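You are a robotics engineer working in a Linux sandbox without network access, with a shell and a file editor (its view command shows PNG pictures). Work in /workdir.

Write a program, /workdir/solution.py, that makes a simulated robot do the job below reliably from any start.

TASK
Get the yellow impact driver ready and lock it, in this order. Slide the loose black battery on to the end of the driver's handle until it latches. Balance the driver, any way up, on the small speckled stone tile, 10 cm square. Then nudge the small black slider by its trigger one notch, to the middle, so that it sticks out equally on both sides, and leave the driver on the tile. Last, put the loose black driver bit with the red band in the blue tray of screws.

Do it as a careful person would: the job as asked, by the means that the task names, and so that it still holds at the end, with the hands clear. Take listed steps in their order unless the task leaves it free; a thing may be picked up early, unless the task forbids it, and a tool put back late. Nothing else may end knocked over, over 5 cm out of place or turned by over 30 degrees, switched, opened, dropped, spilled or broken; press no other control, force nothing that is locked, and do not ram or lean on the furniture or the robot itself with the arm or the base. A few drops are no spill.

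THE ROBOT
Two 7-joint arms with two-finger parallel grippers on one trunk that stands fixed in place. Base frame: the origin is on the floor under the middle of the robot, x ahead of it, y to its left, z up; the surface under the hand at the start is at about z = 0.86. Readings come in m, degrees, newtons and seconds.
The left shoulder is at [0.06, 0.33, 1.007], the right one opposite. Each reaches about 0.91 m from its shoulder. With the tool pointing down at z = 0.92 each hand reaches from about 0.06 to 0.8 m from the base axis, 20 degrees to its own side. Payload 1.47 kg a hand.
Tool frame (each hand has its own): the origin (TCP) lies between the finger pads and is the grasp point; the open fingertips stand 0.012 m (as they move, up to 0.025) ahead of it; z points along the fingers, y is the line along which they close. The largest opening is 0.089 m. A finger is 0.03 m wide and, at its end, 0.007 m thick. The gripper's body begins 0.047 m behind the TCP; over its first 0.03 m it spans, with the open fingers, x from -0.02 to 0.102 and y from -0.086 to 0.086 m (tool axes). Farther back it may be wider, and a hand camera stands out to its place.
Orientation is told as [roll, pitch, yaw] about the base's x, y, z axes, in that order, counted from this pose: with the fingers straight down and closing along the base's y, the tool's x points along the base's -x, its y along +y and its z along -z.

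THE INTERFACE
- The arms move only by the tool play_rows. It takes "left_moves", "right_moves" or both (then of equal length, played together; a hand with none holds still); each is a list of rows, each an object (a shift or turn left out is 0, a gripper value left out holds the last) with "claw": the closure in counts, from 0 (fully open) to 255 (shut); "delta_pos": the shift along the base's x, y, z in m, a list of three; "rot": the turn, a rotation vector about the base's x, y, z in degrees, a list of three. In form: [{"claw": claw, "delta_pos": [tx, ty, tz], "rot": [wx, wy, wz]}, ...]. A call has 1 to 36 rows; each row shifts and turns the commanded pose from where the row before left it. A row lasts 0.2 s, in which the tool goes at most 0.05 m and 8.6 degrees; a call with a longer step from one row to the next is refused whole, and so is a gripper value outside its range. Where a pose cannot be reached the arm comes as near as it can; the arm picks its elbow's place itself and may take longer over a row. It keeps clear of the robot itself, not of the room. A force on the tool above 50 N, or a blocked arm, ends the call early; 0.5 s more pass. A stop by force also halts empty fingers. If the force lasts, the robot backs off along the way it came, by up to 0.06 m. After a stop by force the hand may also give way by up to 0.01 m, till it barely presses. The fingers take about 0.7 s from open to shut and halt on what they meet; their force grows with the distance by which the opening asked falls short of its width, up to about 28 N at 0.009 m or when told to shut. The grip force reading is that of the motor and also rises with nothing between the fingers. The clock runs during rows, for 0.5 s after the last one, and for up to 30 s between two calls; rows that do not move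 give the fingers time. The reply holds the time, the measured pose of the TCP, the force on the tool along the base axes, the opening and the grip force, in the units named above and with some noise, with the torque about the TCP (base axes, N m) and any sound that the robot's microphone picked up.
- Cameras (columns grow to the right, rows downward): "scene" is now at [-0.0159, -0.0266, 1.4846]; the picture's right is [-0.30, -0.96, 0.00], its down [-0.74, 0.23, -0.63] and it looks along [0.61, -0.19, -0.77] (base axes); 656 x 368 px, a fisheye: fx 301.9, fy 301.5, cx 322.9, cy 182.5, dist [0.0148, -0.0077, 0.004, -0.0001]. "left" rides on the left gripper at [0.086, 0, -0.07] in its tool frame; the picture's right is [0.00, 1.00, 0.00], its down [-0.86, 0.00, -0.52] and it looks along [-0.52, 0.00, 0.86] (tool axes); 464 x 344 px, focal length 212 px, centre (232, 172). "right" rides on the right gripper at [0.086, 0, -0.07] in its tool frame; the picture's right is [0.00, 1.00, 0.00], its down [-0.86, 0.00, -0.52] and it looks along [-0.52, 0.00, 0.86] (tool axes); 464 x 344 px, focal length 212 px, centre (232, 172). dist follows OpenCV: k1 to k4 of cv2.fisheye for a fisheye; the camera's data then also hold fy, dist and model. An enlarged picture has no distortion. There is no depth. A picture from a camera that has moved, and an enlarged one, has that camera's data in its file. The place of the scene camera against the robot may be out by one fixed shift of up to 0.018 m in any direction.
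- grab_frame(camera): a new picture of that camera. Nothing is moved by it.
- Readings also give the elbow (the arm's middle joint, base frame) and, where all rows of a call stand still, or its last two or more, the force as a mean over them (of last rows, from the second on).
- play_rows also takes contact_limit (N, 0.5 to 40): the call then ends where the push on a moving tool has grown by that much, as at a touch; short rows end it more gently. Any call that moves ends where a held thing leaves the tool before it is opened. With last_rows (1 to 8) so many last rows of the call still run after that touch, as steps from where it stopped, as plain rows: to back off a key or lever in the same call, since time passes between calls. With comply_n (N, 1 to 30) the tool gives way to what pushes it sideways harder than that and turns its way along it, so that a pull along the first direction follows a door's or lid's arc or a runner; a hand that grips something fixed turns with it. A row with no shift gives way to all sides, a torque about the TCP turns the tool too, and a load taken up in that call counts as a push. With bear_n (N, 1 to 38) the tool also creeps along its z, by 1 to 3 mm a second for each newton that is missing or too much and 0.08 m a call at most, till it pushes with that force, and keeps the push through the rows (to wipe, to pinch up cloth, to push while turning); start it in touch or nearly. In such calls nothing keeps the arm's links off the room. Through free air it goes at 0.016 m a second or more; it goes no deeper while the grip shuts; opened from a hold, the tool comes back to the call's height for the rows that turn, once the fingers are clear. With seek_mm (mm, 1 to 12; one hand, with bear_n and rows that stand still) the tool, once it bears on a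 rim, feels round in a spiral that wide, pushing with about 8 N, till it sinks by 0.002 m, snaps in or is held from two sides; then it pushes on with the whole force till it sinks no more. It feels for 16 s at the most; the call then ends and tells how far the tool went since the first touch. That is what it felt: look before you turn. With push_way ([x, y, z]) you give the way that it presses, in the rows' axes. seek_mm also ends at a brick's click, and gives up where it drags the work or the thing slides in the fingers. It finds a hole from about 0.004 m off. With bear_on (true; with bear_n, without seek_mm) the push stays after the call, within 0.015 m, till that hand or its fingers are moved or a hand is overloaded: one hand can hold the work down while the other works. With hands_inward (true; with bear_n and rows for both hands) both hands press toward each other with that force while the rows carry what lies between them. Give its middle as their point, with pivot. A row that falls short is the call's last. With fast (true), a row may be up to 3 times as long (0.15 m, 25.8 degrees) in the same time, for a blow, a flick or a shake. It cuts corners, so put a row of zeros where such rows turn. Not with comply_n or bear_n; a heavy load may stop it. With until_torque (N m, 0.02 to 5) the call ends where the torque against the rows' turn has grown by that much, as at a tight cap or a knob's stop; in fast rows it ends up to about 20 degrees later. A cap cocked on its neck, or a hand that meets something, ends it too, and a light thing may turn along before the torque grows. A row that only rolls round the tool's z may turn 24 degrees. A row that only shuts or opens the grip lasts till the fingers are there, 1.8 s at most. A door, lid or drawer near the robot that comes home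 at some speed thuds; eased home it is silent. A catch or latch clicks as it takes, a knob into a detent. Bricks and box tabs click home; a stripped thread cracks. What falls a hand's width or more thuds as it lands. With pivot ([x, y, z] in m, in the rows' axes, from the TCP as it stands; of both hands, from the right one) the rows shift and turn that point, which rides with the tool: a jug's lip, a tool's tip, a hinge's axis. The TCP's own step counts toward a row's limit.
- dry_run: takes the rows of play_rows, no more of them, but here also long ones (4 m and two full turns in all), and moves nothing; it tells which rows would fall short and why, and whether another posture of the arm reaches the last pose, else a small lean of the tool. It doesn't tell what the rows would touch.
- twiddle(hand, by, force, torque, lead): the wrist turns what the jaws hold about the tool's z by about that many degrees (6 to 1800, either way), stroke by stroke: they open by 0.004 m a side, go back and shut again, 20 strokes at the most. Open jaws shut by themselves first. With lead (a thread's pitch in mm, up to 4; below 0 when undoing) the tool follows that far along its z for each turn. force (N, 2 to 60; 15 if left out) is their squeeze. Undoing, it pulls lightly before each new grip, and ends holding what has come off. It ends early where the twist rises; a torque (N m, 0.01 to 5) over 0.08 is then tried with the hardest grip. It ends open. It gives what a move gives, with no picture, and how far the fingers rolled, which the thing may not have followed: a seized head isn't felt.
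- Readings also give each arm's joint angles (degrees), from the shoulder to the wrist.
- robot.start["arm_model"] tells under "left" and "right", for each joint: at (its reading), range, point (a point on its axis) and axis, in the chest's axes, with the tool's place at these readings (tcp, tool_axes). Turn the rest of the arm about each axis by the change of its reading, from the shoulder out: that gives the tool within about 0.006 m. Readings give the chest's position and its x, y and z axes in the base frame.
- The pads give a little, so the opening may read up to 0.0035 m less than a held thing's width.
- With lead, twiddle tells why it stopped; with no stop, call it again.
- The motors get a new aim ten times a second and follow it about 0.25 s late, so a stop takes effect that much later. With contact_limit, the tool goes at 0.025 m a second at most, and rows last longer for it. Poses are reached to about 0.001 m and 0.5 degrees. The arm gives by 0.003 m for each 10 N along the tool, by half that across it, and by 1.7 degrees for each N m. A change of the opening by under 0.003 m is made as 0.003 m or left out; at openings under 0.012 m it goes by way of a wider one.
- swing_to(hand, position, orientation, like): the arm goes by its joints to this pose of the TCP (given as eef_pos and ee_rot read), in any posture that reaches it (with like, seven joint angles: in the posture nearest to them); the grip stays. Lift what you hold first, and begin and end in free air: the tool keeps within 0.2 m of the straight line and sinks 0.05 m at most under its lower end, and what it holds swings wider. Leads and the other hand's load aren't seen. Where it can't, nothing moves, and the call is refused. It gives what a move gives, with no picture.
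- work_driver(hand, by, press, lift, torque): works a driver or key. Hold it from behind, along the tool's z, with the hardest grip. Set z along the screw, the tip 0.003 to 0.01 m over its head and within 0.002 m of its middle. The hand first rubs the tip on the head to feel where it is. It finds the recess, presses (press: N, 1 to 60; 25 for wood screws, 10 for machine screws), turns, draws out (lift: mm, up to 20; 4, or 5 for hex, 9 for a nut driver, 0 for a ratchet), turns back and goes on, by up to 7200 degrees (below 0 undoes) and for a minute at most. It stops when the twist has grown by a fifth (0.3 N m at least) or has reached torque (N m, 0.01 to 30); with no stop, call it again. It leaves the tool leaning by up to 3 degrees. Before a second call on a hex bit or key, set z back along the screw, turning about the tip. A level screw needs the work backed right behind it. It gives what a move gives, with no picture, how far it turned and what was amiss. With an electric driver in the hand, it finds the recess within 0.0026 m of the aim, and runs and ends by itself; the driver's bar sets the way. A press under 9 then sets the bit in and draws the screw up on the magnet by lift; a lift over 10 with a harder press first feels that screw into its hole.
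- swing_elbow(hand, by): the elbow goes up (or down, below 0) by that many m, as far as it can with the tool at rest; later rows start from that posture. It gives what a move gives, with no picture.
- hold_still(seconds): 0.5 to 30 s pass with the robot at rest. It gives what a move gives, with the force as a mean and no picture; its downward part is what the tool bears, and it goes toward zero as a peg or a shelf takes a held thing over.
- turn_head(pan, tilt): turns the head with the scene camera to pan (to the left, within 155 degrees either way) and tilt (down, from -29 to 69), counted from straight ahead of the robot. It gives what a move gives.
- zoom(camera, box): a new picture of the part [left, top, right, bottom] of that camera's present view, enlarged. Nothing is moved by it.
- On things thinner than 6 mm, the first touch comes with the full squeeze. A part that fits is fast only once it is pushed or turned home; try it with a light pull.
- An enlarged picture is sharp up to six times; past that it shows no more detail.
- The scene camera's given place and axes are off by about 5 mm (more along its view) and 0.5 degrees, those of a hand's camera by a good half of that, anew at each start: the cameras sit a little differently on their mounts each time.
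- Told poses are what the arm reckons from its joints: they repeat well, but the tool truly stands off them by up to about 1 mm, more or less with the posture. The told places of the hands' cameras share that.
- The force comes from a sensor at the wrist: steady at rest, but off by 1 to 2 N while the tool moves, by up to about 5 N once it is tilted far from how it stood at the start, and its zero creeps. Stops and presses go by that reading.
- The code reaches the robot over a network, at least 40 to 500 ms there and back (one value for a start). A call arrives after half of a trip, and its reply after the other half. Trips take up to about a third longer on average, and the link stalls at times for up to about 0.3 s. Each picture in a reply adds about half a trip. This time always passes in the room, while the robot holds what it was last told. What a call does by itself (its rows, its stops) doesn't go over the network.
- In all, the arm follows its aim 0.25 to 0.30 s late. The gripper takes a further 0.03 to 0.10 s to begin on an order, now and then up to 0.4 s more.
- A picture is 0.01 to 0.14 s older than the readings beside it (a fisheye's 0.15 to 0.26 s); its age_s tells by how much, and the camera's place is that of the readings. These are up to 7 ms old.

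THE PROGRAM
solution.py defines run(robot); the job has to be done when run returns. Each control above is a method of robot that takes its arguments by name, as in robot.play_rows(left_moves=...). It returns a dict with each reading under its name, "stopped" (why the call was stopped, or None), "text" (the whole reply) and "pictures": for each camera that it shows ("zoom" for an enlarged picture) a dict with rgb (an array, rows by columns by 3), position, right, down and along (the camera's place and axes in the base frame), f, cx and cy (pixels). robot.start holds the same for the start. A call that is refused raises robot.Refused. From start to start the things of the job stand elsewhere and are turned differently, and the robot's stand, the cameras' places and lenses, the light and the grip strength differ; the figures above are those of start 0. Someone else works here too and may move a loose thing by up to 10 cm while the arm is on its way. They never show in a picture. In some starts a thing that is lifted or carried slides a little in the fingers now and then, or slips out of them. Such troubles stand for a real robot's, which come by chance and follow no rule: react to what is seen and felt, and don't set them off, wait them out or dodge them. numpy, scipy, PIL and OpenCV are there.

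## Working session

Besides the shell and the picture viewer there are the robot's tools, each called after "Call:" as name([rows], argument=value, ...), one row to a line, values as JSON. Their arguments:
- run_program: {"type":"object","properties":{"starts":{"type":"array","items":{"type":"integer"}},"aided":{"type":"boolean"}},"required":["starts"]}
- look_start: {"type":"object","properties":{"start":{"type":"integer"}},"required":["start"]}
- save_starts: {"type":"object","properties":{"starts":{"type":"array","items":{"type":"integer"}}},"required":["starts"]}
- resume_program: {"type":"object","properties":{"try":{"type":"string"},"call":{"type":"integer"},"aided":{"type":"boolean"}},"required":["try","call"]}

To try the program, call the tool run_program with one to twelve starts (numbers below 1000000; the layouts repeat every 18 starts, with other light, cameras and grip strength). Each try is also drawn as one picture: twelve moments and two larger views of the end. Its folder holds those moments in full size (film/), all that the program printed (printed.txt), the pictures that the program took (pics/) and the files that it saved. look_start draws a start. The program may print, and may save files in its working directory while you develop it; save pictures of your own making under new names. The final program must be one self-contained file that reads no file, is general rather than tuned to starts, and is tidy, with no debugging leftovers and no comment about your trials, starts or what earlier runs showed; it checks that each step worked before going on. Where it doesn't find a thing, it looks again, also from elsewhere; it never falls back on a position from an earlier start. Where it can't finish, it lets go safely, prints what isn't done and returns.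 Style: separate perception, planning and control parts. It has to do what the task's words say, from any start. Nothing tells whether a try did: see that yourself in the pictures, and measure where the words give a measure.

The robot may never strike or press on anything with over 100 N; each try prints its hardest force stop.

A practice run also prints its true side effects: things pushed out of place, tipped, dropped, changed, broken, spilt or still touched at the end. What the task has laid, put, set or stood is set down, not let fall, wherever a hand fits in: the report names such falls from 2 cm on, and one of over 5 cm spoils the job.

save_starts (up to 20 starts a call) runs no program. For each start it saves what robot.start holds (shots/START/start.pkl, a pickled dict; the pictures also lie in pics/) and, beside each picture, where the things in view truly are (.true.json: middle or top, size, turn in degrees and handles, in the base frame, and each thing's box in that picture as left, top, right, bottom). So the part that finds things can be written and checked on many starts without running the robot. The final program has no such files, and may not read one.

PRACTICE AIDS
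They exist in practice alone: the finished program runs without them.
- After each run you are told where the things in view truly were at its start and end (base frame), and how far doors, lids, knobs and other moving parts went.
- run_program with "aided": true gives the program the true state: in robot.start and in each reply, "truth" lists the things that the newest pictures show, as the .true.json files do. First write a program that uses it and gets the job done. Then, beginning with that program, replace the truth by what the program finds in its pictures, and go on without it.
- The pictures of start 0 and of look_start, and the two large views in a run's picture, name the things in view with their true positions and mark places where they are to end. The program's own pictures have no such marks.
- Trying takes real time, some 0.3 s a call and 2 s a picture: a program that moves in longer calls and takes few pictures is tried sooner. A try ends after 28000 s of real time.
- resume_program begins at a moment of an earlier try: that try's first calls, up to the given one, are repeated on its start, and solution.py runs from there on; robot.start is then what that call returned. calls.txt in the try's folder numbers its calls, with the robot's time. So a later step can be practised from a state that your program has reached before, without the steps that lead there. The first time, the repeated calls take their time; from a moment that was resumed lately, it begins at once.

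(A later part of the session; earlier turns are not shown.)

```bash
cd /workdir; head -1 runs/030_start48/log.txt; sed -n '/set_down left/,$p' runs/030_start48/log.txt | cut -c1-135 | head -48; echo; echo "#### 71"; sed -n '/^!!/{x;p;x;p;n;p;q};h' runs/030_start71/log.txt | cut -c1-140; grep -B12 -m1 '^!!' runs/030_start71/log.txt | cut -c1-130; echo "#### 52"; grep -B8 -A3 -m1 '^!!' runs/030_start52/log.txt | cut -c1-130
```

```text
mount {'left': [0.5,-2.4,-1.8],'right': [0.6,1.1,-2.5]}
== set_down left
 178.3 l p p[0.3805,0.1413,1.0861] F[0.2,-0.5,-13.4] M[0.0,-0.08,-0.02] w0.0739  stopped in row 11 (left hand): TOUCH; the com
 180.6 l p p[0.3812,0.1406,1.0858] F[1.3,-1.8,-3.4] M[0.17,0.12,-0.02] w0.0739  
 182.6 l p p[0.3812,0.1406,1.0858] F[1.9,-2.2,-0.8] M[0.12,0.06,-0.02] w0.0739  
 186.1 l p p[0.3815,0.1415,1.0862] F[-0.2,-0.4,-0.4] M[0.04,-0.01,-0.02] w0.0803  
 187.2 l p p[0.3815,0.1415,1.0861] F[-0.3,-0.6,-0.4] M[0.07,-0.02,-0.03] w0.0883  
 188.1 l p p[0.3993,0.1295,1.0812] F[-0.2,-0.3,-0.8] M[0.03,0.0,-0.01] w0.0883  
 189.0 l p p[0.4007,0.1306,1.0864] F[0.0,-0.6,0.5] M[0.04,-0.02,-0.02] w0.0883  
  see#13 look left driver -> [0.3784,0.139,0.88]/-28.7 [0.49]
 200.1 r p p[0.3303,-0.2491,1.2188] F[0.4,0.0,-0.6] M[0.0,0.04,0.02] w0.0888  
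== steady_driver
 201.0 l p p[0.397,0.1277,1.0858] F[-0.1,-0.7,-0.1] M[0.08,0.01,-0.03] w0.0883  
 202.9 l p p[0.3973,0.1282,1.0866] F[0.7,-0.9,-0.5] M[-0.13,-0.18,0.01] w0.0744  
  see#14 slider_offset -> -0.0040 
== nudge_slider -0.0040
 204.8 r p p[0.3301,-0.2492,1.219] F[0.2,-0.1,-0.1] M[0.01,0.03,0.01] w0.0125  
 207.9 r p p[0.3388,0.0481,0.9735] F[-0.1,2.7,-1.5] M[-0.12,-0.1,-0.16] w0.0125  
 208.9 r p p[0.3506,0.0643,0.9408] F[0.1,2.8,-1.1] M[-0.18,-0.08,-0.15] w0.0125  
 210.3 r p p[0.3576,0.0814,0.9425] F[0.0,2.7,-1.6] M[-0.11,-0.09,-0.14] w0.0125  
  see#15 slider_offset -> -0.0039 
 214.0 r p p[0.3589,0.0821,0.9427] F[0.1,2.6,-1.7] M[-0.09,-0.09,-0.14] w0.0125  
  see#16 slider_offset -> None 
 215.5 r p p[0.3468,0.0604,0.9432] F[0.1,2.6,-1.7] M[-0.09,-0.09,-0.14] w0.0125  
 216.4 r p p[0.3394,0.0479,0.9721] F[-0.4,2.8,-1.9] M[-0.08,-0.16,-0.18] w0.0125  
  see#17 slider_offset -> -0.0039 
== nudge_slider -0.0039
 217.7 r p p[0.3399,0.0474,0.9715] F[-0.1,2.5,-1.8] M[-0.08,-0.11,-0.15] w0.0125  
 218.8 r p p[0.34,0.047,0.9723] F[0.1,2.7,-1.9] M[-0.08,-0.1,-0.13] w0.0125  
 219.8 r p p[0.35,0.0655,0.9421] F[0.2,2.8,-2.1] M[-0.07,-0.11,-0.13] w0.0125  
 221.2 r p p[0.3581,0.0802,0.9414] F[-0.1,2.8,-1.6] M[-0.12,-0.1,-0.16] w0.0125  
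  see#18 slider_offset -> -0.0039 
 224.8 r p p[0.3592,0.0811,0.9417] F[0.0,2.5,-1.8] M[-0.09,-0.11,-0.14] w0.0125  
  see#19 slider_offset -> -0.0039 
 227.3 r p p[0.359,0.0824,0.9416] F[0.0,2.5,-1.9] M[-0.07,-0.11,-0.14] w0.0125  
  see#20 slider_offset -> None 
 228.8 r p p[0.3468,0.0605,0.9417] F[0.0,2.6,-1.9] M[-0.08,-0.11,-0.15] w0.0125  
 229.7 r p p[0.3409,0.0468,0.973] F[0.0,2.6,-1.7] M[-0.09,-0.1,-0.14] w0.0125  
  see#21 slider_offset -> -0.0040 
== nudge_slider -0.0040
 230.9 r p p[0.3409,0.0468,0.9724] F[0.1,2.6,-1.8] M[-0.08,-0.1,-0.14] w0.0125  
 232.0 r p p[0.34,0.0482,0.9726] F[0.1,2.5,-1.9] M[-0.07,-0.09,-0.13] w0.0125  
 232.9 r p p[0.3495,0.0645,0.9419] F[-0.2,2.7,-1.8] M[-0.1,-0.11,-0.16] w0.0125  
 234.3 r p p[0.3584,0.081,0.9417] F[-0.2,2.6,-2.1] M[-0.06,-0.14,-0.16] w0.0125  
  see#22 slider_offset -> -0.0039 
 237.9 r p p[0.3589,0.082,0.9418] F[0.0,3.0,-1.8] M[-0.12,-0.11,-0.16] w0.0125  
  see#23 slider_offset -> None 
 239.2 r p p[0.3464,0.0595,0.942] F[0.1,2.8,-1.9] M[-0.1,-0.09,-0.14] w0.0125  
 240.3 r p p[0.3404,0.0474,0.9723] F[-0.2,2.6,-2.1] M[-0.06,-0.14,-0.16] w0.0125  

#### 71
 245.7 l p p[0.3293,0.2107,1.22] F[-0.5,-0.4,0.1] M[0.05,-0.08,0.01] w0.0888  
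!! the right hand has no free way
run centre_slider survey send_both send travel
 232.7 r p p[0.3307,0.0477,0.9422] F[-0.4,-0.8,-0.1] M[0.01,-0.01,0.03] w0.0112  
  see#27 slider_offset -> -0.0002 
 235.2 r p p[0.3306,0.0476,0.9413] F[-0.6,-0.7,-0.2] M[0.03,-0.05,0.0] w0.0112  
  see#28 slider_offset -> -0.0001 
 236.5 r p p[0.3127,0.0301,0.9416] F[-0.6,0.1,0.0] M[-0.01,-0.03,-0.01] w0.0115  
 237.9 r p p[0.2989,0.0159,0.972] F[-0.2,-0.1,-0.3] M[0.02,-0.04,0.02] w0.0115  
  see#29 slider_offset -> -0.0003 
 239.3 l p p[0.3768,0.0783,1.0868] F[-0.6,-0.2,0.5] M[0.01,-0.11,-0.02] w0.0809  
 240.4 l p p[0.3768,0.0783,1.0868] F[-0.6,-0.4,0.2] M[0.04,-0.09,-0.03] w0.0888  
 241.6 l p p[0.3902,0.065,1.1377] F[-0.7,-0.2,-0.1] M[0.04,-0.09,-0.03] w0.0888  
== survey
 245.7 l p p[0.3293,0.2107,1.22] F[-0.5,-0.4,0.1] M[0.05,-0.08,0.01] w0.0888  
!! the right hand has no free way
#### 52
 279.7 r p p[0.2703,-0.4799,1.2194] F[0.3,0.6,0.2] M[-0.11,0.05,0.01] w0.0117  
 281.0 l p p[0.3305,0.2097,1.2201] F[0.0,0.1,-0.3] M[0.0,-0.01,-0.01] w0.0238  
== approach left bit
 285.1 l p p[0.3159,0.0833,0.9626] F[0.2,-0.1,-0.4] M[0.03,0.04,0.01] w0.0238  
  see#28 look left bit   -> [0.3147,0.0814,0.86]/96.1 [0.83]
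 286.4 l p p[0.3143,0.0828,0.9327] F[-0.2,0.0,-0.4] M[0.01,-0.02,0.0] w0.0238  
  see#29 look left bit   -> [0.3149,0.0821,0.86]/96.3 [0.82]
== pick_bit right
!! the left hand has no free way
stow_bit pick_bit reach_for_bit send travel
== let_go
 307.3 l p p[0.3159,0.0676,1.0] F[-0.2,0.2,-0.2] M[-0.02,-0.04,-0.01] w0.0238  
```

```bash
cd /workdir && wc -l src/* && cat src/a_geometry.py
```

```text
  226 src/a_geometry.py
  388 src/c_perception.py
   72 src/c_stub.py
  347 src/d_planning.py
  144 src/e_control.py
  501 src/f_job.py
   54 src/z_dev.py
 1732 total
"""Fit the impact driver's battery, stand the driver on the tile, lock it, and put the loose bit away.

The file has five parts: geometry and shapes, perception, planning, control, and the job itself.
Lengths are in metres, angles in degrees and forces in newtons.
"""
from collections import namedtuple
from contextlib import suppress
from itertools import islice, product

import cv2
import numpy as np
from scipy.optimize import minimize
from scipy.spatial.transform import Rotation

# ======================================================================================================================
# Geometry and shapes
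# ======================================================================================================================

TABLE_Z = 0.86
UP = np.array([0.0, 0.0, 1.0])
TOOL_AT_ZERO = np.diag([-1.0, 1.0, -1.0])


class Setback(Exception):
    """A step did not turn out as it should."""


def wrap(angle):
    return (angle + 180.0) % 360.0 - 180.0


def bearing(vector):
    return float(np.degrees(np.arctan2(vector[1], vector[0])))


def turn(axis, angle):
    """The matrix that turns by an angle about the x, y or z axis."""
    c, s = np.cos(np.radians(angle)), np.sin(np.radians(angle))
    return np.array({"x": [[1, 0, 0], [0, c, -s], [0, s, c]],
                     "y": [[c, 0, s], [0, 1, 0], [-s, 0, c]],
                     "z": [[c, -s, 0], [s, c, 0], [0, 0, 1]]}[axis], float)


def rotation_vector(matrix):
    return Rotation.from_matrix(matrix).as_rotvec(degrees=True)


class Pose:
    """A place and three axes. Called with points in its own frame, it gives them in the outer frame."""

    def __init__(self, p=(0, 0, 0), R=np.eye(3)):
        self.p = np.array(p, float)
        self.R = np.array(R, float)

    def __call__(self, points):
        return self.p + np.asarray(points, float) @ self.R.T

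    def __mul__(self, other):
        return Pose(self(other.p), self.R @ other.R)

    def inverse(self):
        return Pose(-self.p @ self.R, self.R.T)

    def moved(self, shift):
        return Pose(self.p + shift, self.R)

    def raised(self, height):
        return self.moved(height * UP)

    def at_height(self, z):
        return self.raised(z - self.p[2])

    def backed(self, distance):
        """Drawn back along its own z."""
        return self.moved(-distance * self.R[:, 2])

    @property
    def yaw(self):
        return bearing(self.R[:, 0])


def upright(x, y, z, yaw):
    return Pose((x, y, z), turn("z", yaw))


def tool_pose(point, heading, lean):
    """A hand that points down with its camera toward the heading, then leans its wrist that way."""
    return Pose(point, turn("z", heading) @ turn("y", lean) @ turn("x", 180))


def apart(a, b):
    return float(np.linalg.norm(a.p[:2] - b.p[:2]))


# A thing is a list of convex parts, each of one colour. Its frame lies at its underside, with x toward its front.
# Its sign is the colour, height and radius of a patch that shows over its middle.
Part = namedtuple("Part", "colour corners")
Shape = namedtuple("Shape", "name sign parts")


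def oblong(back, front, half_width, z, y=0.0):
    return [(x, y + side * half_width, z) for x in (back, front) for side in (-1, 1)]


def rounded(back, front, half_width, z, corner):
    return oblong(back + corner, front - corner, half_width, z) + oblong(back, front, half_width - corner, z)


def disc(x, radius, z, y=0.0):
    angles = np.linspace(0, 2 * np.pi, 16, endpoint=False)
    return [(x, y + radius * np.cos(a), z + radius * np.sin(a)) for a in angles]


def part(colour, *sections):
    return Part(colour, np.array([corner for section in sections for corner in section], float))


def block(colour, back, front, half_width, bottom, top, y=0.0):
    return part(colour, oblong(back, front, half_width, bottom, y), oblong(back, front, half_width, top, y))


def placed(parts, pose):
    return [Part(colour, pose(corners)) for colour, corners in parts]


# The driver stands on its head. Its frame lies under the middle of the seated battery, with x toward the nose.
HEAD_AXIS_Z = 0.031
FOOT_TOP_Z = 0.176
SLIDER_MIDDLE = np.array([0.001, 0.0, 0.058])
SLIDER_HALF_LENGTH = 0.024
BATTERY_SEAT = Pose((0, 0, FOOT_TOP_Z))
BATTERY_WIDTH, BATTERY_WEIGHT, DRIVER_WEIGHT = 0.074, 4.0, 10.0
FOOT_WIDTH, HANDLE_DEPTH, BIT_THICKNESS = 0.059, 0.047, 0.0065
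TILE_HEIGHT = 0.02
TILE_TOP_Z = TABLE_Z + TILE_HEIGHT
TRAY_FLOOR_Z = 0.004


def head_piece(colour, *rings):
    return part(colour, *(disc(x, radius, HEAD_AXIS_Z) for x, radius in rings))


def slider_ends(offset):
    """The slider's two ends, on the driver's right and left, when it stands that far to the left of the middle."""
    x, _, z = SLIDER_MIDDLE
    return [part("black", *([(x + dx, y, z + dz) for dx, dz in product((-half, half), (-0.003, 0.003))]
                            for y, half in ((side * 0.018, 0.0065), (end - side * 0.002, 0.0065), (end, 0.005))))
            for side in (-1, 1) for end in [offset + side * SLIDER_HALF_LENGTH]]


DRIVER = Shape("driver", ("yellow", FOOT_TOP_Z, 0.03), [
    head_piece("black", (-0.066, 0.020), (-0.062, 0.027), (-0.049, 0.0305)),
    head_piece("yellow", (-0.049, 0.0305), (0.011, 0.0305)),
    head_piece("black", (0.011, 0.0305), (0.027, 0.0305)),
    head_piece("yellow", (0.027, 0.0305), (0.042, 0.026)),
    head_piece("steel", (0.042, 0.025), (0.064, 0.012)),
    head_piece("black", (0.064, 0.0095), (0.083, 0.0095)),
    head_piece("steel", (0.083, 0.003), (0.124, 0.002)),
    part("black", oblong(-0.025, 0.014, 0.008, 0.058), oblong(-0.017, 0.006, 0.016, 0.058),
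         oblong(-0.036, 0.004, 0.008, 0.148), oblong(-0.026, -0.004, 0.016, 0.148), oblong(-0.03, 0.014, 0.008, 0.1)),
    *(part("yellow", oblong(-0.015, 0.004, 0.0005, 0.058, y), oblong(-0.024, -0.004, 0.0005, 0.148, y))
      for y in (-0.017, 0.017)),
    block("black", 0.013, 0.029, 0.008, 0.066, 0.093),
    *slider_ends(0.0),
    part("yellow", oblong(-0.040, 0.010, 0.022, 0.147), oblong(-0.049, 0.041, 0.028, 0.159),
         oblong(-0.053, 0.0475, 0.0285, 0.1705), oblong(-0.035, 0.033, 0.0285, FOOT_TOP_Z)),
    block("steel", -0.043, -0.021, 0.0005, 0.149, 0.171, y=-0.031),
])
BATTERY = Shape("battery", ("black", 0.04, 0.04), [
    part("black", *(rounded(-0.052, 0.052, 0.034, z, 0.003) for z in (0.0, 0.016))),
    part("black", *(rounded(inset - 0.056, 0.056 - inset, 0.037 - inset, z, 0.0055)
                    for inset, z in ((0.001, 0.016), (0.0, 0.041), (0.003, 0.046)))),
    block("yellow", -0.057, -0.056, 0.031, 0.022, 0.029),
    *(block("yellow", -0.05, 0.008, 0.0002, 0.022, 0.029, y) for y in (-0.0372, 0.0372)),
    part("red", disc(0.052, 0.0085, 0.01), disc(0.0575, 0.0085, 0.01)),
])
FITTED = Shape("driver", ("black", FOOT_TOP_Z + 0.04, 0.04), DRIVER.parts + placed(BATTERY.parts, BATTERY_SEAT))
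TILE = Shape("tile", ("stone", TILE_HEIGHT, 0.05), [block("stone", -0.05, 0.05, 0.05, 0.0, TILE_HEIGHT)])
BIT = Shape("bit", ("red", 0.004, 0.005), [
    part(colour, disc(back, radius, BIT_THICKNESS / 2), disc(front, radius, BIT_THICKNESS / 2))
    for colour, back, front, radius in (("black", -0.039, -0.007, 0.0028), ("red", -0.007, 0.007, 0.0032),
                                        ("black", 0.007, 0.039, 0.0028))
])
TRAY = Shape("tray", ("blue", 0.02, 0.065), [
    block("blue", -0.09, 0.09, 0.065, 0.0, TRAY_FLOOR_Z),
    *(block("blue", x - 0.002, x + 0.002, 0.065, 0.0, 0.035) for x in (-0.088, 0.088)),
    *(block("blue", -0.09, 0.09, 0.002, 0.0, 0.035, y) for y in (-0.063, 0.063)),
    *(block("marked", -0.048, 0.048, 0.0, 0.003, 0.032, y) for y in (-0.0655, 0.0655)),
])

FULL_OPENING = 0.089
FINGER_HALF_WIDTH = 0.015
# The outline of an open finger as its hand's camera sees it, in the tool's frame, with y counted from its pad.
FINGER_OUTLINE = np.array([(0.015, 0.009, -0.02), (0.0153, 0.0075, 0.0097), (0.0153, 0, 0.0097),
                           (-0.0135, 0, 0.0097), (-0.0138, 0, -0.025)])


def finger_reach(opening):
    """How far the fingertips stand ahead of the TCP."""
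    return 0.025 - 0.013 * (opening / FULL_OPENING) ** 3


def hand_balls(opening, load=()):
    """Balls (x, y, z, radius) in the tool's frame that cover the hand and the parts that it carries."""
    tip, half = finger_reach(opening), opening / 2
    balls = [(x, side * (half + 0.005), tip - back, 0.006)
             for side in (-1, 1) for x in (-0.01, 0, 0.01) for back in (0.006, 0.016, 0.027, 0.04)]
    balls += [(0, side * y, tip - back, 0.013)
              for side in (-1, 1) for y, back in ((half + 0.014, 0.05), (0.55 * half + 0.049, 0.075))]
    balls += [(0, side * y, z, radius) for side in (-1, 0, 1)
              for y, z, radius in ((0.03, -0.07, 0.028), (0.024, -0.1, 0.033), (0.018, -0.135, 0.038))]
    balls += [(0, 0, z, 0.045) for z in (-0.17, -0.21, -0.25)]
    balls += [(0.092, 0, -0.08, 0.02), (0.062, 0, -0.107, 0.012), (-0.04, 0, -0.1, 0.025)]
    balls += [(*corner, 0) for piece in load for corner in piece.corners]
    return np.array(balls)


def carried(balls, pose):
    return np.column_stack([pose(balls[:, :3]), balls[:, 3]])


def hand_pose(readings, side):
    turned = Rotation.from_euler("xyz", readings[f"{side}_ee_rot"], degrees=True).as_matrix()
    return Pose(readings[f"{side}_eef_pos"], turned @ TOOL_AT_ZERO)
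```

```bash
cd /workdir && cat src/c_perception.py
```

```text
# ======================================================================================================================
# Perception
# ======================================================================================================================

# Things are found by painting their shapes into a picture and counting the pixels that have the painted colour.
COLOUR_WEIGHTS = {"nothing": 0, "black": 0.7, "yellow": 1, "red": 2, "blue": 1, "marked": 1, "stone": 1, "steel": 0.3}
COLOURS = list(COLOUR_WEIGHTS)
WEIGHTS = np.array(list(COLOUR_WEIGHTS.values()), np.float32)
TABLE_COLOUR = np.array([175.0, 140.0, 105.0])


def table_plane(z):
    """A grid of points, 2 mm apart, over the part of the table that is within reach."""
    return np.stack(np.meshgrid(np.arange(0.18, 0.76, 0.002), np.arange(-0.46, 0.46, 0.002), z), axis=-1)[:, :, 0]


def ramp(value, none, full):
    return np.clip((value - none) / (full - none), 0, 1)


def colour_shares(rgb):
    """How surely each pixel of a white-balanced picture has each colour, from 0 to 1."""
    red, green, blue = np.moveaxis(np.log(rgb + 8), -1, 0)
    redness, yellowness, warmth, bright = red - green, green - blue, red - blue, rgb.max(-1)
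    plain = ramp(np.abs(redness - yellowness), 0.3, 0.18)
    grey = plain * ramp(warmth, 0.42, 0.28) * ramp(warmth, -0.3, -0.15)
    deep_blue = ramp(warmth, 0.0, -0.2) * ramp(redness - yellowness, -0.03, 0.07)
    glared_yellow = ramp(yellowness - redness, 0.1, 0.2) * ramp(yellowness, 0.25, 0.33) * ramp(bright, 185, 215)
    dark_line = ramp(bright / (cv2.morphologyEx(bright, cv2.MORPH_CLOSE, np.ones((9, 9))) + 1), 0.75, 0.55)
    shade = np.log(bright + 8)
    speckled = ramp(cv2.blur(np.abs(shade - cv2.blur(shade, (9, 9))), (7, 7)), 0.03, 0.07)
    return {"table": plain * ramp(warmth, 0.3, 0.4) * ramp(warmth, 0.85, 0.7) * ramp(bright, 35, 50),
            "black": np.maximum.reduce([grey * ramp(bright, 150, 110), ramp(bright, 52, 32), plain * dark_line]),
            "yellow": np.maximum(ramp(yellowness, 0.45, 0.65) * ramp(redness, 0.62, 0.48) * ramp(bright, 45, 75),
                                 glared_yellow),
            "red": ramp(redness - np.maximum(yellowness, 0), 0.2, 0.4) * ramp(bright, 30, 50),
            "blue": deep_blue,
            "marked": np.maximum(deep_blue, 0.4),
            "stone": grey * (0.65 + 0.35 * speckled),
            "steel": grey * ramp(bright, 55, 85)}


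def far_to_near(parts, eye):
    """The parts in the order in which to paint them for an eye in their frame."""
    if len(parts) < 2:
        return parts
    low = np.array([piece.corners.min(0) for piece in parts])
    high = np.array([piece.corners.max(0) for piece in parts])
    cuts = [(high[ahead, axis].max() - low[~ahead, axis].min(), axis, ahead)
            for axis in range(3) for level in (low + high)[:, axis]
            for ahead in [(low + high)[:, axis] < level] if ahead.any()]
    _, axis, below = min(cuts, key=lambda cut: cut[0])
    sides = [[piece for piece, is_below in zip(parts, below) if is_below == side] for side in (True, False)]
    if eye[axis] < low[~below, axis].min():
        sides.reverse()
    return far_to_near(sides[0], eye) + far_to_near(sides[1], eye)


class View:
    """A picture without distortion, the camera that took it, and the evidence that it gives for each colour."""

    def __init__(self, picture, gain=1.0):
        self.rgb = cv2.GaussianBlur((picture["rgb"] * gain).astype(np.float32), (0, 0), 0.7)
        self.camera = Pose(picture["position"], np.column_stack([picture[axis] for axis in ("right", "down", "along")]))
        self.focal = picture["f"]
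        self.centre = np.array([picture["cx"], picture["cy"]]) - 0.5
        self.size = np.array(self.rgb.shape[1::-1])
        self.shares = colour_shares(self.rgb)
        self.evidence = WEIGHTS * np.dstack([2 * self.shares.get(colour, 0 * self.rgb[..., 0]) - 1
                                             for colour in COLOURS])
        self.open = np.ones(self.rgb.shape[:2], bool)
        self.masked_things = []

    def pixels(self, points):
        local = (np.asarray(points) - self.camera.p) @ self.camera.R
        return self.centre + self.focal * local[..., :2] / np.maximum(local[..., 2:], 0.01)

    def sample(self, layer, points):
        """A layer's values where a grid of points appears; zero outside the picture and where it is masked."""
        where = self.pixels(points).astype(np.float32)
        return cv2.remap((layer * self.open).astype(np.float32), where, None, cv2.INTER_LINEAR)

    def in_order(self, parts, pose):
        return far_to_near(parts, pose.inverse()(self.camera.p))

    def paint(self, parts, pose, border=0):
        """The colours' numbers in the window that the parts cover, and that window."""
        corners = self.pixels(pose(np.vstack([piece.corners for piece in parts])))
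        low = np.clip(corners.min(0) - 1 - border, 0, self.size - 1).astype(int)
        high = np.clip(corners.max(0) + 2 + border, low + 1, self.size).astype(int)
        labels, first = np.zeros((high - low)[::-1], np.uint8), 0
        for piece in parts:
            points = corners[first:first + len(piece.corners)] - low
            # OpenCV also fills the pixels that an outline merely crosses, so the outline is drawn in a little.
            points -= np.clip(points - points.mean(0), -0.4, 0.4)
            outline = cv2.convexHull(np.round(16 * points).astype(np.int32))
            cv2.fillConvexPoly(labels, outline, COLOURS.index(piece.colour), shift=4)
            first += len(piece.corners)
        return labels, np.s_[low[1]:high[1], low[0]:high[0]]

    def mask(self, parts, pose, border=3):
        """Leaves out what these parts hide."""
        ahead = [piece for piece in parts if ((pose(piece.corners) - self.camera.p) @ self.camera.R[:, 2]).min() > 0.01]
        if ahead:
            labels, window = self.paint(ahead, pose, border)
            hidden = cv2.dilate(labels, np.ones((2 * border + 1,) * 2, np.uint8)) > 0
            self.open[window][hidden] = False
            self.evidence[window][hidden] = 0

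    def mask_tall(self, shape, pose):
        if shape.name in ("driver", "battery"):
            self.mask(shape.parts, pose, border=1)
            self.masked_things.append((shape, pose))

    def score(self, parts, pose):
        labels, window = self.paint(parts, pose)
        return float(np.take_along_axis(self.evidence[window], labels[..., None], 2).sum())

    def match(self, shape, pose):
        """How well the shape fits, up to 1: inside by its colours, and around it by the lack of the chief one."""
        parts = self.in_order(shape.parts, pose)
        border = int(0.012 * self.focal / np.linalg.norm(pose.p - self.camera.p)) + 2
        labels, window = self.paint(parts, pose, border)
        weights = WEIGHTS[labels] * self.open[window]
        if weights.sum() < 25:
            return -1.0
        inside = self.score(parts, pose) / weights.sum()
        around = (cv2.dilate(labels, np.ones((2 * border + 1,) * 2, np.uint8)) > 0) & (labels == 0) & self.open[window]
        chief = COLOURS[np.bincount(labels.ravel(), weights.ravel()).argmax()]
        fit = inside - (self.shares[chief][window][around].mean() if around.any() else 0)
        return fit - max(0.0, 1 - 2.5 * self.share_in_sight(parts, pose))

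    def share_in_sight(self, parts, pose):
        points = np.vstack([np.vstack([piece.corners, piece.corners.mean(0)]) for piece in parts])
        return self.sample(self.open, pose(points)[None]).mean()


def white_balance(picture):
    """The gains that give the table its usual colour in this camera's pictures."""
    view = View(picture)
    table = table_plane(TABLE_Z)[80:-80:4, 35:210:4]
    rgb = np.dstack([view.sample(view.rgb[..., channel], table) for channel in range(3)])
    hue, saturation, value = cv2.cvtColor(rgb / 255, cv2.COLOR_RGB2HSV).reshape(-1, 3).T
    wooden = (hue > 8) & (hue < 45) & (saturation > 0.15) & (saturation < 0.65) & (value > 0.25)
    return TABLE_COLOUR / np.median(rgb.reshape(-1, 3)[wooden], axis=0) if wooden.sum() > 50 else np.ones(3)


# The ways in which a pose may vary, as steps in its own frame: a shift and a rotation vector.
ALONG, ACROSS, HEIGHT = 0.008 * np.eye(6)[:3]
PITCH, YAW = np.array([0, 0, 0, 0, 3, 0]), np.array([0, 0, 0, 0, 0, 5])
ROLL_ABOUT_FOOT = np.array([0, FOOT_TOP_Z * np.radians(3), 0, 3, 0, 0])
ON_TABLE = (ALONG, ACROSS, YAW)
GOOD_MATCH, FAIR_MATCH = 0.5, 0.3
# Seen from the battery, a centred slider's end lies this far on the way from the handle's edge to the head's.
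CENTRED_SHARE = 0.618


def total_score(views, parts, pose):
    """A function that rates poses near the given one."""
    ordered = [view.in_order(parts, pose) for view in views]
    return lambda trial: sum(view.score(order, trial) for view, order in zip(views, ordered))


def polish(views, parts, pose, freedom=ON_TABLE, rounds=(1.0, 0.4)):
    """The pose near the given one that fits the views best."""
    def varied(amounts):
        step = amounts @ np.array(freedom)
        return pose * Pose(step[:3], Rotation.from_rotvec(step[3:], degrees=True).as_matrix())

    score, amounts = total_score(views, parts, pose), np.zeros(len(freedom))
    for size in rounds:
        simplex = amounts + size * (np.vstack([0 * amounts, np.eye(len(freedom))]) - 0.25)
        amounts = minimize(lambda trial: -score(varied(trial)), amounts, method="Nelder-Mead",
                           options={"initial_simplex": simplex, "xatol": 0.08 * size, "fatol": np.inf}).x
    return varied(amounts)


def sightings(view, shape, z, count=6):
    """Points at the height z over which the view shows a patch like the shape's sign."""
    colour, height, radius = shape.sign
    plane = table_plane(z + height)
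    plan = view.sample(view.shares[colour], plane)
    patch = cv2.GaussianBlur(plan, (0, 0), radius / 0.004) - 0.5 * cv2.GaussianBlur(plan, (0, 0), radius / 0.0013)
    points = []
    while len(points) < count and patch.max() > 0.15:
        peak = plane[np.unravel_index(patch.argmax(), patch.shape)]
        patch[np.linalg.norm(plane - peak, axis=2) < max(1.5 * radius, 0.015)] = 0
        points.append(peak - height * UP)
    return points


def search(view, shape, z):
    """The poses that the shape may have anywhere on the table, each after how well it matches."""
    def score(pose):
        return view.score(view.in_order(shape.parts, pose), pose)

    found = []
    for point in sightings(view, shape, z):
        rough = max((upright(*point, yaw) for yaw in range(0, 360, 15)), key=score)
        starts = [rough * upright(0, 0, 0, yaw) for yaw in (0, 90, 180, 270)]
        pose = max((polish([view], shape.parts, start, rounds=(1.0,)) for start in starts), key=score)
        found.append((view.match(shape, pose), pose))
    return found


def refine(views, shape, guess, freedom=ON_TABLE):
    """The shape's best pose within a few centimetres of the guess, after how well it matches."""
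    starts = [guess.moved((x, y, 0)) for x, y in product((0, -0.012, 0.012), repeat=2)]
    starts += [Pose(point, guess.R) for view in views for point in sightings(view, shape, guess.p[2])
               if np.linalg.norm(point - guess.p) < 0.04]
    pose = polish(views, shape.parts, max(starts, key=total_score(views, shape.parts, guess)), freedom)
    return max(view.match(shape, pose) for view in views), pose


def hand_parts(opening):
    corners = np.vstack([0.62 * np.array(list(product((-1, 1), repeat=3))), np.eye(3), -np.eye(3)])
    return [Part("black", ball[:3] + (ball[3] + 0.003) * corners) for ball in hand_balls(opening)]


def mount_error(view, hand, opening):
    """How far a hand's camera stands from its told place, along the tool's axes, judged by the open fingers."""
    bright = view.rgb.max(-1)

    def contrast(error):
        total = 0
        for side in (-1, 1):
            corners = view.pixels(hand((FINGER_OUTLINE + (0, opening / 2, 0)) * (1, side, 1) - error))
            along = np.diff(corners, axis=0)
            outward = 1.5 * side * along[:, ::-1] * (-1, 1) / np.linalg.norm(along, axis=1, keepdims=True)
            edge = np.linspace(corners[:-1], corners[1:], 14)[1:-1]
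            outside, inside = (cv2.remap(bright, np.float32(points), None, cv2.INTER_LINEAR)
                               for points in (edge + outward, edge - outward))
            total += (outside - inside).sum()
        return total

    rough = max(np.array(list(product(np.arange(-0.009, 0.0091, 0.0015), repeat=3))), key=contrast)
    simplex = rough + 0.001 * np.vstack([np.zeros(3), np.eye(3)])
    return minimize(lambda error: -contrast(error), rough, method="Nelder-Mead",
                    options={"initial_simplex": simplex, "xatol": 0.00005, "fatol": np.inf}).x


def yellow_edge(view, driver, x, z, start, end):
    """The y at which the picture turns yellow, on a line across the driver; not a number if it does not."""
    across = np.linspace(start, end, 250)
    points = driver([[(x + dx, y, z) for y in across] for dx in (-0.001, 0, 0.001)])
    yellow = view.sample(view.rgb @ (0.5, 0.5, -1), points).mean(0)
    darkest = yellow[:yellow.argmax() + 1].argmin()
    if yellow.max() - yellow[darkest] < 30:
        return np.nan
    return across[darkest + np.argmax(yellow[darkest:] > (yellow[darkest] + yellow.max()) / 2)]


def slider_end(view, driver, side):
    return yellow_edge(view, driver, 0.002, 0.061, side * 0.0185, side * 0.031)


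def slider_excess(view, driver, side):
    """How much further that end sticks out than when centred, judged between the edges of handle and head."""
    handle = yellow_edge(view, driver, 0.0, 0.085, side * 0.012, side * 0.021)
    head = yellow_edge(view, driver, -0.03, 0.035, side * 0.034, side * 0.027)
    return 0.015 * ((slider_end(view, driver, side) - handle) / (head - handle) - CENTRED_SHARE)


class Eyes:
    """Takes the pictures and tells where the things are."""

    def __init__(self, robot, readings):
        self.robot, self.readings = robot, readings
        self.gains, self.overview, self.mounts, self.mount_errors = {}, {}, {}, {}
        for side in ("left", "right"):
            hand, view = hand_pose(robot.start, side), View(robot.start["pictures"][side])
            self.mounts[side] = hand.inverse() * view.camera
            self.mount_errors[side] = mount_error(view, hand, robot.start[f"{side}_width"])

    def picture(self, camera, box=None):
        if box is None:
            return self.robot.grab_frame(camera=camera)["pictures"][camera]
        return self.robot.zoom(camera=camera, box=[int(edge) for edge in box])["pictures"]["zoom"]

    def view(self, camera, box=None, others=(), hands=("left", "right")):
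        """A new view, without what the hands and the tall ones of the other things hide."""
        picture = self.picture(camera, box)
        if camera not in self.gains:
            self.gains[camera] = white_balance(picture)
        view = View(picture, self.gains[camera])
        if camera in self.mount_errors:
            view.camera = view.camera.moved(hand_pose(self.readings, camera).R @ self.mount_errors[camera])
        for side in hands:
            view.mask(hand_parts(self.readings[f"{side}_width"]), hand_pose(self.readings, side), border=1)
        for shape, pose in others:
            view.mask_tall(shape, pose)
        return view

    def box_around(self, camera, point, radius):
        """The part of a camera's picture that shows a ball about the point."""
        lens = self.robot.start["pictures"][camera]
        if camera == "scene":
            place = self.overview[camera].camera
        else:
            place = hand_pose(self.readings, camera) * self.mounts[camera]
        x, y, z = place.inverse()(point)
        off_axis = np.hypot(x, y) + 1e-9
        spread = np.arctan2(off_axis, z) if camera == "scene" else off_axis / z
        middle = (lens["cx"], lens["cy"]) + lens["f"] * spread * np.array([x, y]) / off_axis
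        size = np.array(lens["rgb"].shape[1::-1])
        half = np.minimum(lens["f"] * radius / z * size / size[1], size / 2)
        middle = np.clip(middle, half, size - half)
        return np.r_[middle - half, middle + half]

    def look_around(self, pan=0, others=()):
        """Takes the views in which things are then searched for."""
        self.robot.turn_head(pan=pan, tilt=54)
        height, width = self.robot.start["pictures"]["scene"]["rgb"].shape[:2]
        square = ((width - height) / 2, 0, (width + height) / 2, height)
        self.overview = {camera: self.view(camera, box, others)
                         for camera, box in (("scene", square), ("left", None), ("right", None))}

    def find(self, shape, z=TABLE_Z, last=None, near=None):
        """The shape's pose, or None. A doubtful match gets a closer look; the hand cameras tell the place best."""
        # The blur at its edges costs a thin thing much of its match.
        needed = FAIR_MATCH + 0.05 if shape is BIT else GOOD_MATCH
        for camera, view in self.overview.items():
            candidates = search(view, shape, z) + ([refine([view], shape, last.at_height(z))] if last else [])
            candidates = [(match, pose) for match, pose in candidates if near is None or apart(pose, near) < 0.045]
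            for match, pose in sorted(candidates, key=lambda item: -item[0])[:3]:
                if 0.1 < match < GOOD_MATCH:
                    box = self.box_around(camera, pose((0, 0, shape.sign[1] / 2)), 0.13)
                    match, pose = refine([self.view(camera, box, view.masked_things)], shape, pose)
                if match >= needed:
                    match, better = refine([self.overview["left"], self.overview["right"]], shape, pose)
                    found = better if match > needed - 0.2 and apart(better, pose) < 0.035 else pose
                    for other_camera, other in self.overview.items():
                        other.mask_tall(shape, pose if other_camera == camera else found)
                    return found
        return None

    def look(self, camera, shape, guess, others=(), freedom=ON_TABLE):
        """The shape's pose near the guess, or None."""
        match, pose = refine([self.view(camera, others=others, hands=(camera,))], shape, guess, freedom)
        # With its battery on top, the driver is seen against dark ground, which costs it much of its match.
        return pose if match > (FAIR_MATCH / 2 if shape is FITTED else FAIR_MATCH) else None

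    def look_in_hand(self, camera, shape, guess):
        """The pose of a thing that may have slid or swung between the fingers, or None."""
        view = self.view(camera)
        pose = polish([view], shape.parts, guess, (ALONG, HEIGHT, PITCH))
        return pose if view.match(shape, pose) > 0.1 else None

    def look_at_foot(self, driver):
        """The driver's pose, or None. The battery in the left hand shows how far the camera is off to the side."""
        view = self.view("left", hands=("left",))
        held = hand_pose(self.readings, "left") * BATTERY_GRIP.inverse()
        battery = polish([view], BATTERY.parts, held, (ALONG, ACROSS, HEIGHT), rounds=(0.5, 0.2))
        view.camera = view.camera.moved((held.p - battery.p) @ held.R[:, 1] * held.R[:, 1])
        view.mask(BATTERY.parts, battery, border=5)
        pose = polish([view], DRIVER.parts, driver, (ALONG, ACROSS, YAW, ROLL_ABOUT_FOOT))
        return pose if view.match(DRIVER, pose) > FAIR_MATCH else None

    def slider_view(self, driver):
        """A close view of the slider from the hand on the battery, and the driver's pose in it."""
        view = self.view("left", self.box_around("left", driver(SLIDER_MIDDLE), 0.045))
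        return view, polish([view], DRIVER.parts, driver, (ALONG, ACROSS, HEIGHT, YAW), rounds=(0.5, 0.2))

    def slider_side(self, driver):
        """The side on which the slider sticks out more: 1 for the driver's left, -1 for its right."""
        view, driver = self.slider_view(driver)
        return max((-1, 1), key=lambda side: np.nan_to_num(abs(slider_end(view, driver, side)), nan=1.0))

    def slider_offset(self, driver, sides=(-1, 1)):
        """How far the slider stands to the driver's left of the middle, by the shorter of those ends, or None."""
        view, driver = self.slider_view(driver)
        ends = [(slider_excess(view, driver, side), side) for side in sides]
        excess, side = min((end for end in ends if np.isfinite(end[0])), default=(None, 0))
        return None if excess is None else side * excess

    def bare_table(self):
        """A test for points on the table: whether nothing lies there."""
        view = self.overview["right"]
        bare = cv2.erode(cv2.medianBlur(view.shares["table"], 3), np.ones((7, 7))) > 0.15
        return lambda points: view.sample(bare, points[None] + 0.01 * UP)[0]

    def free_floor(self, tray):
        """A test for points on the tray's floor, in its frame: whether no screw lies there."""
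        view = self.overview["scene"]
        seen = refine([view], TRAY, tray)[1]
        return lambda points: view.sample(view.shares["blue"], seen(points)[None])[0]
```

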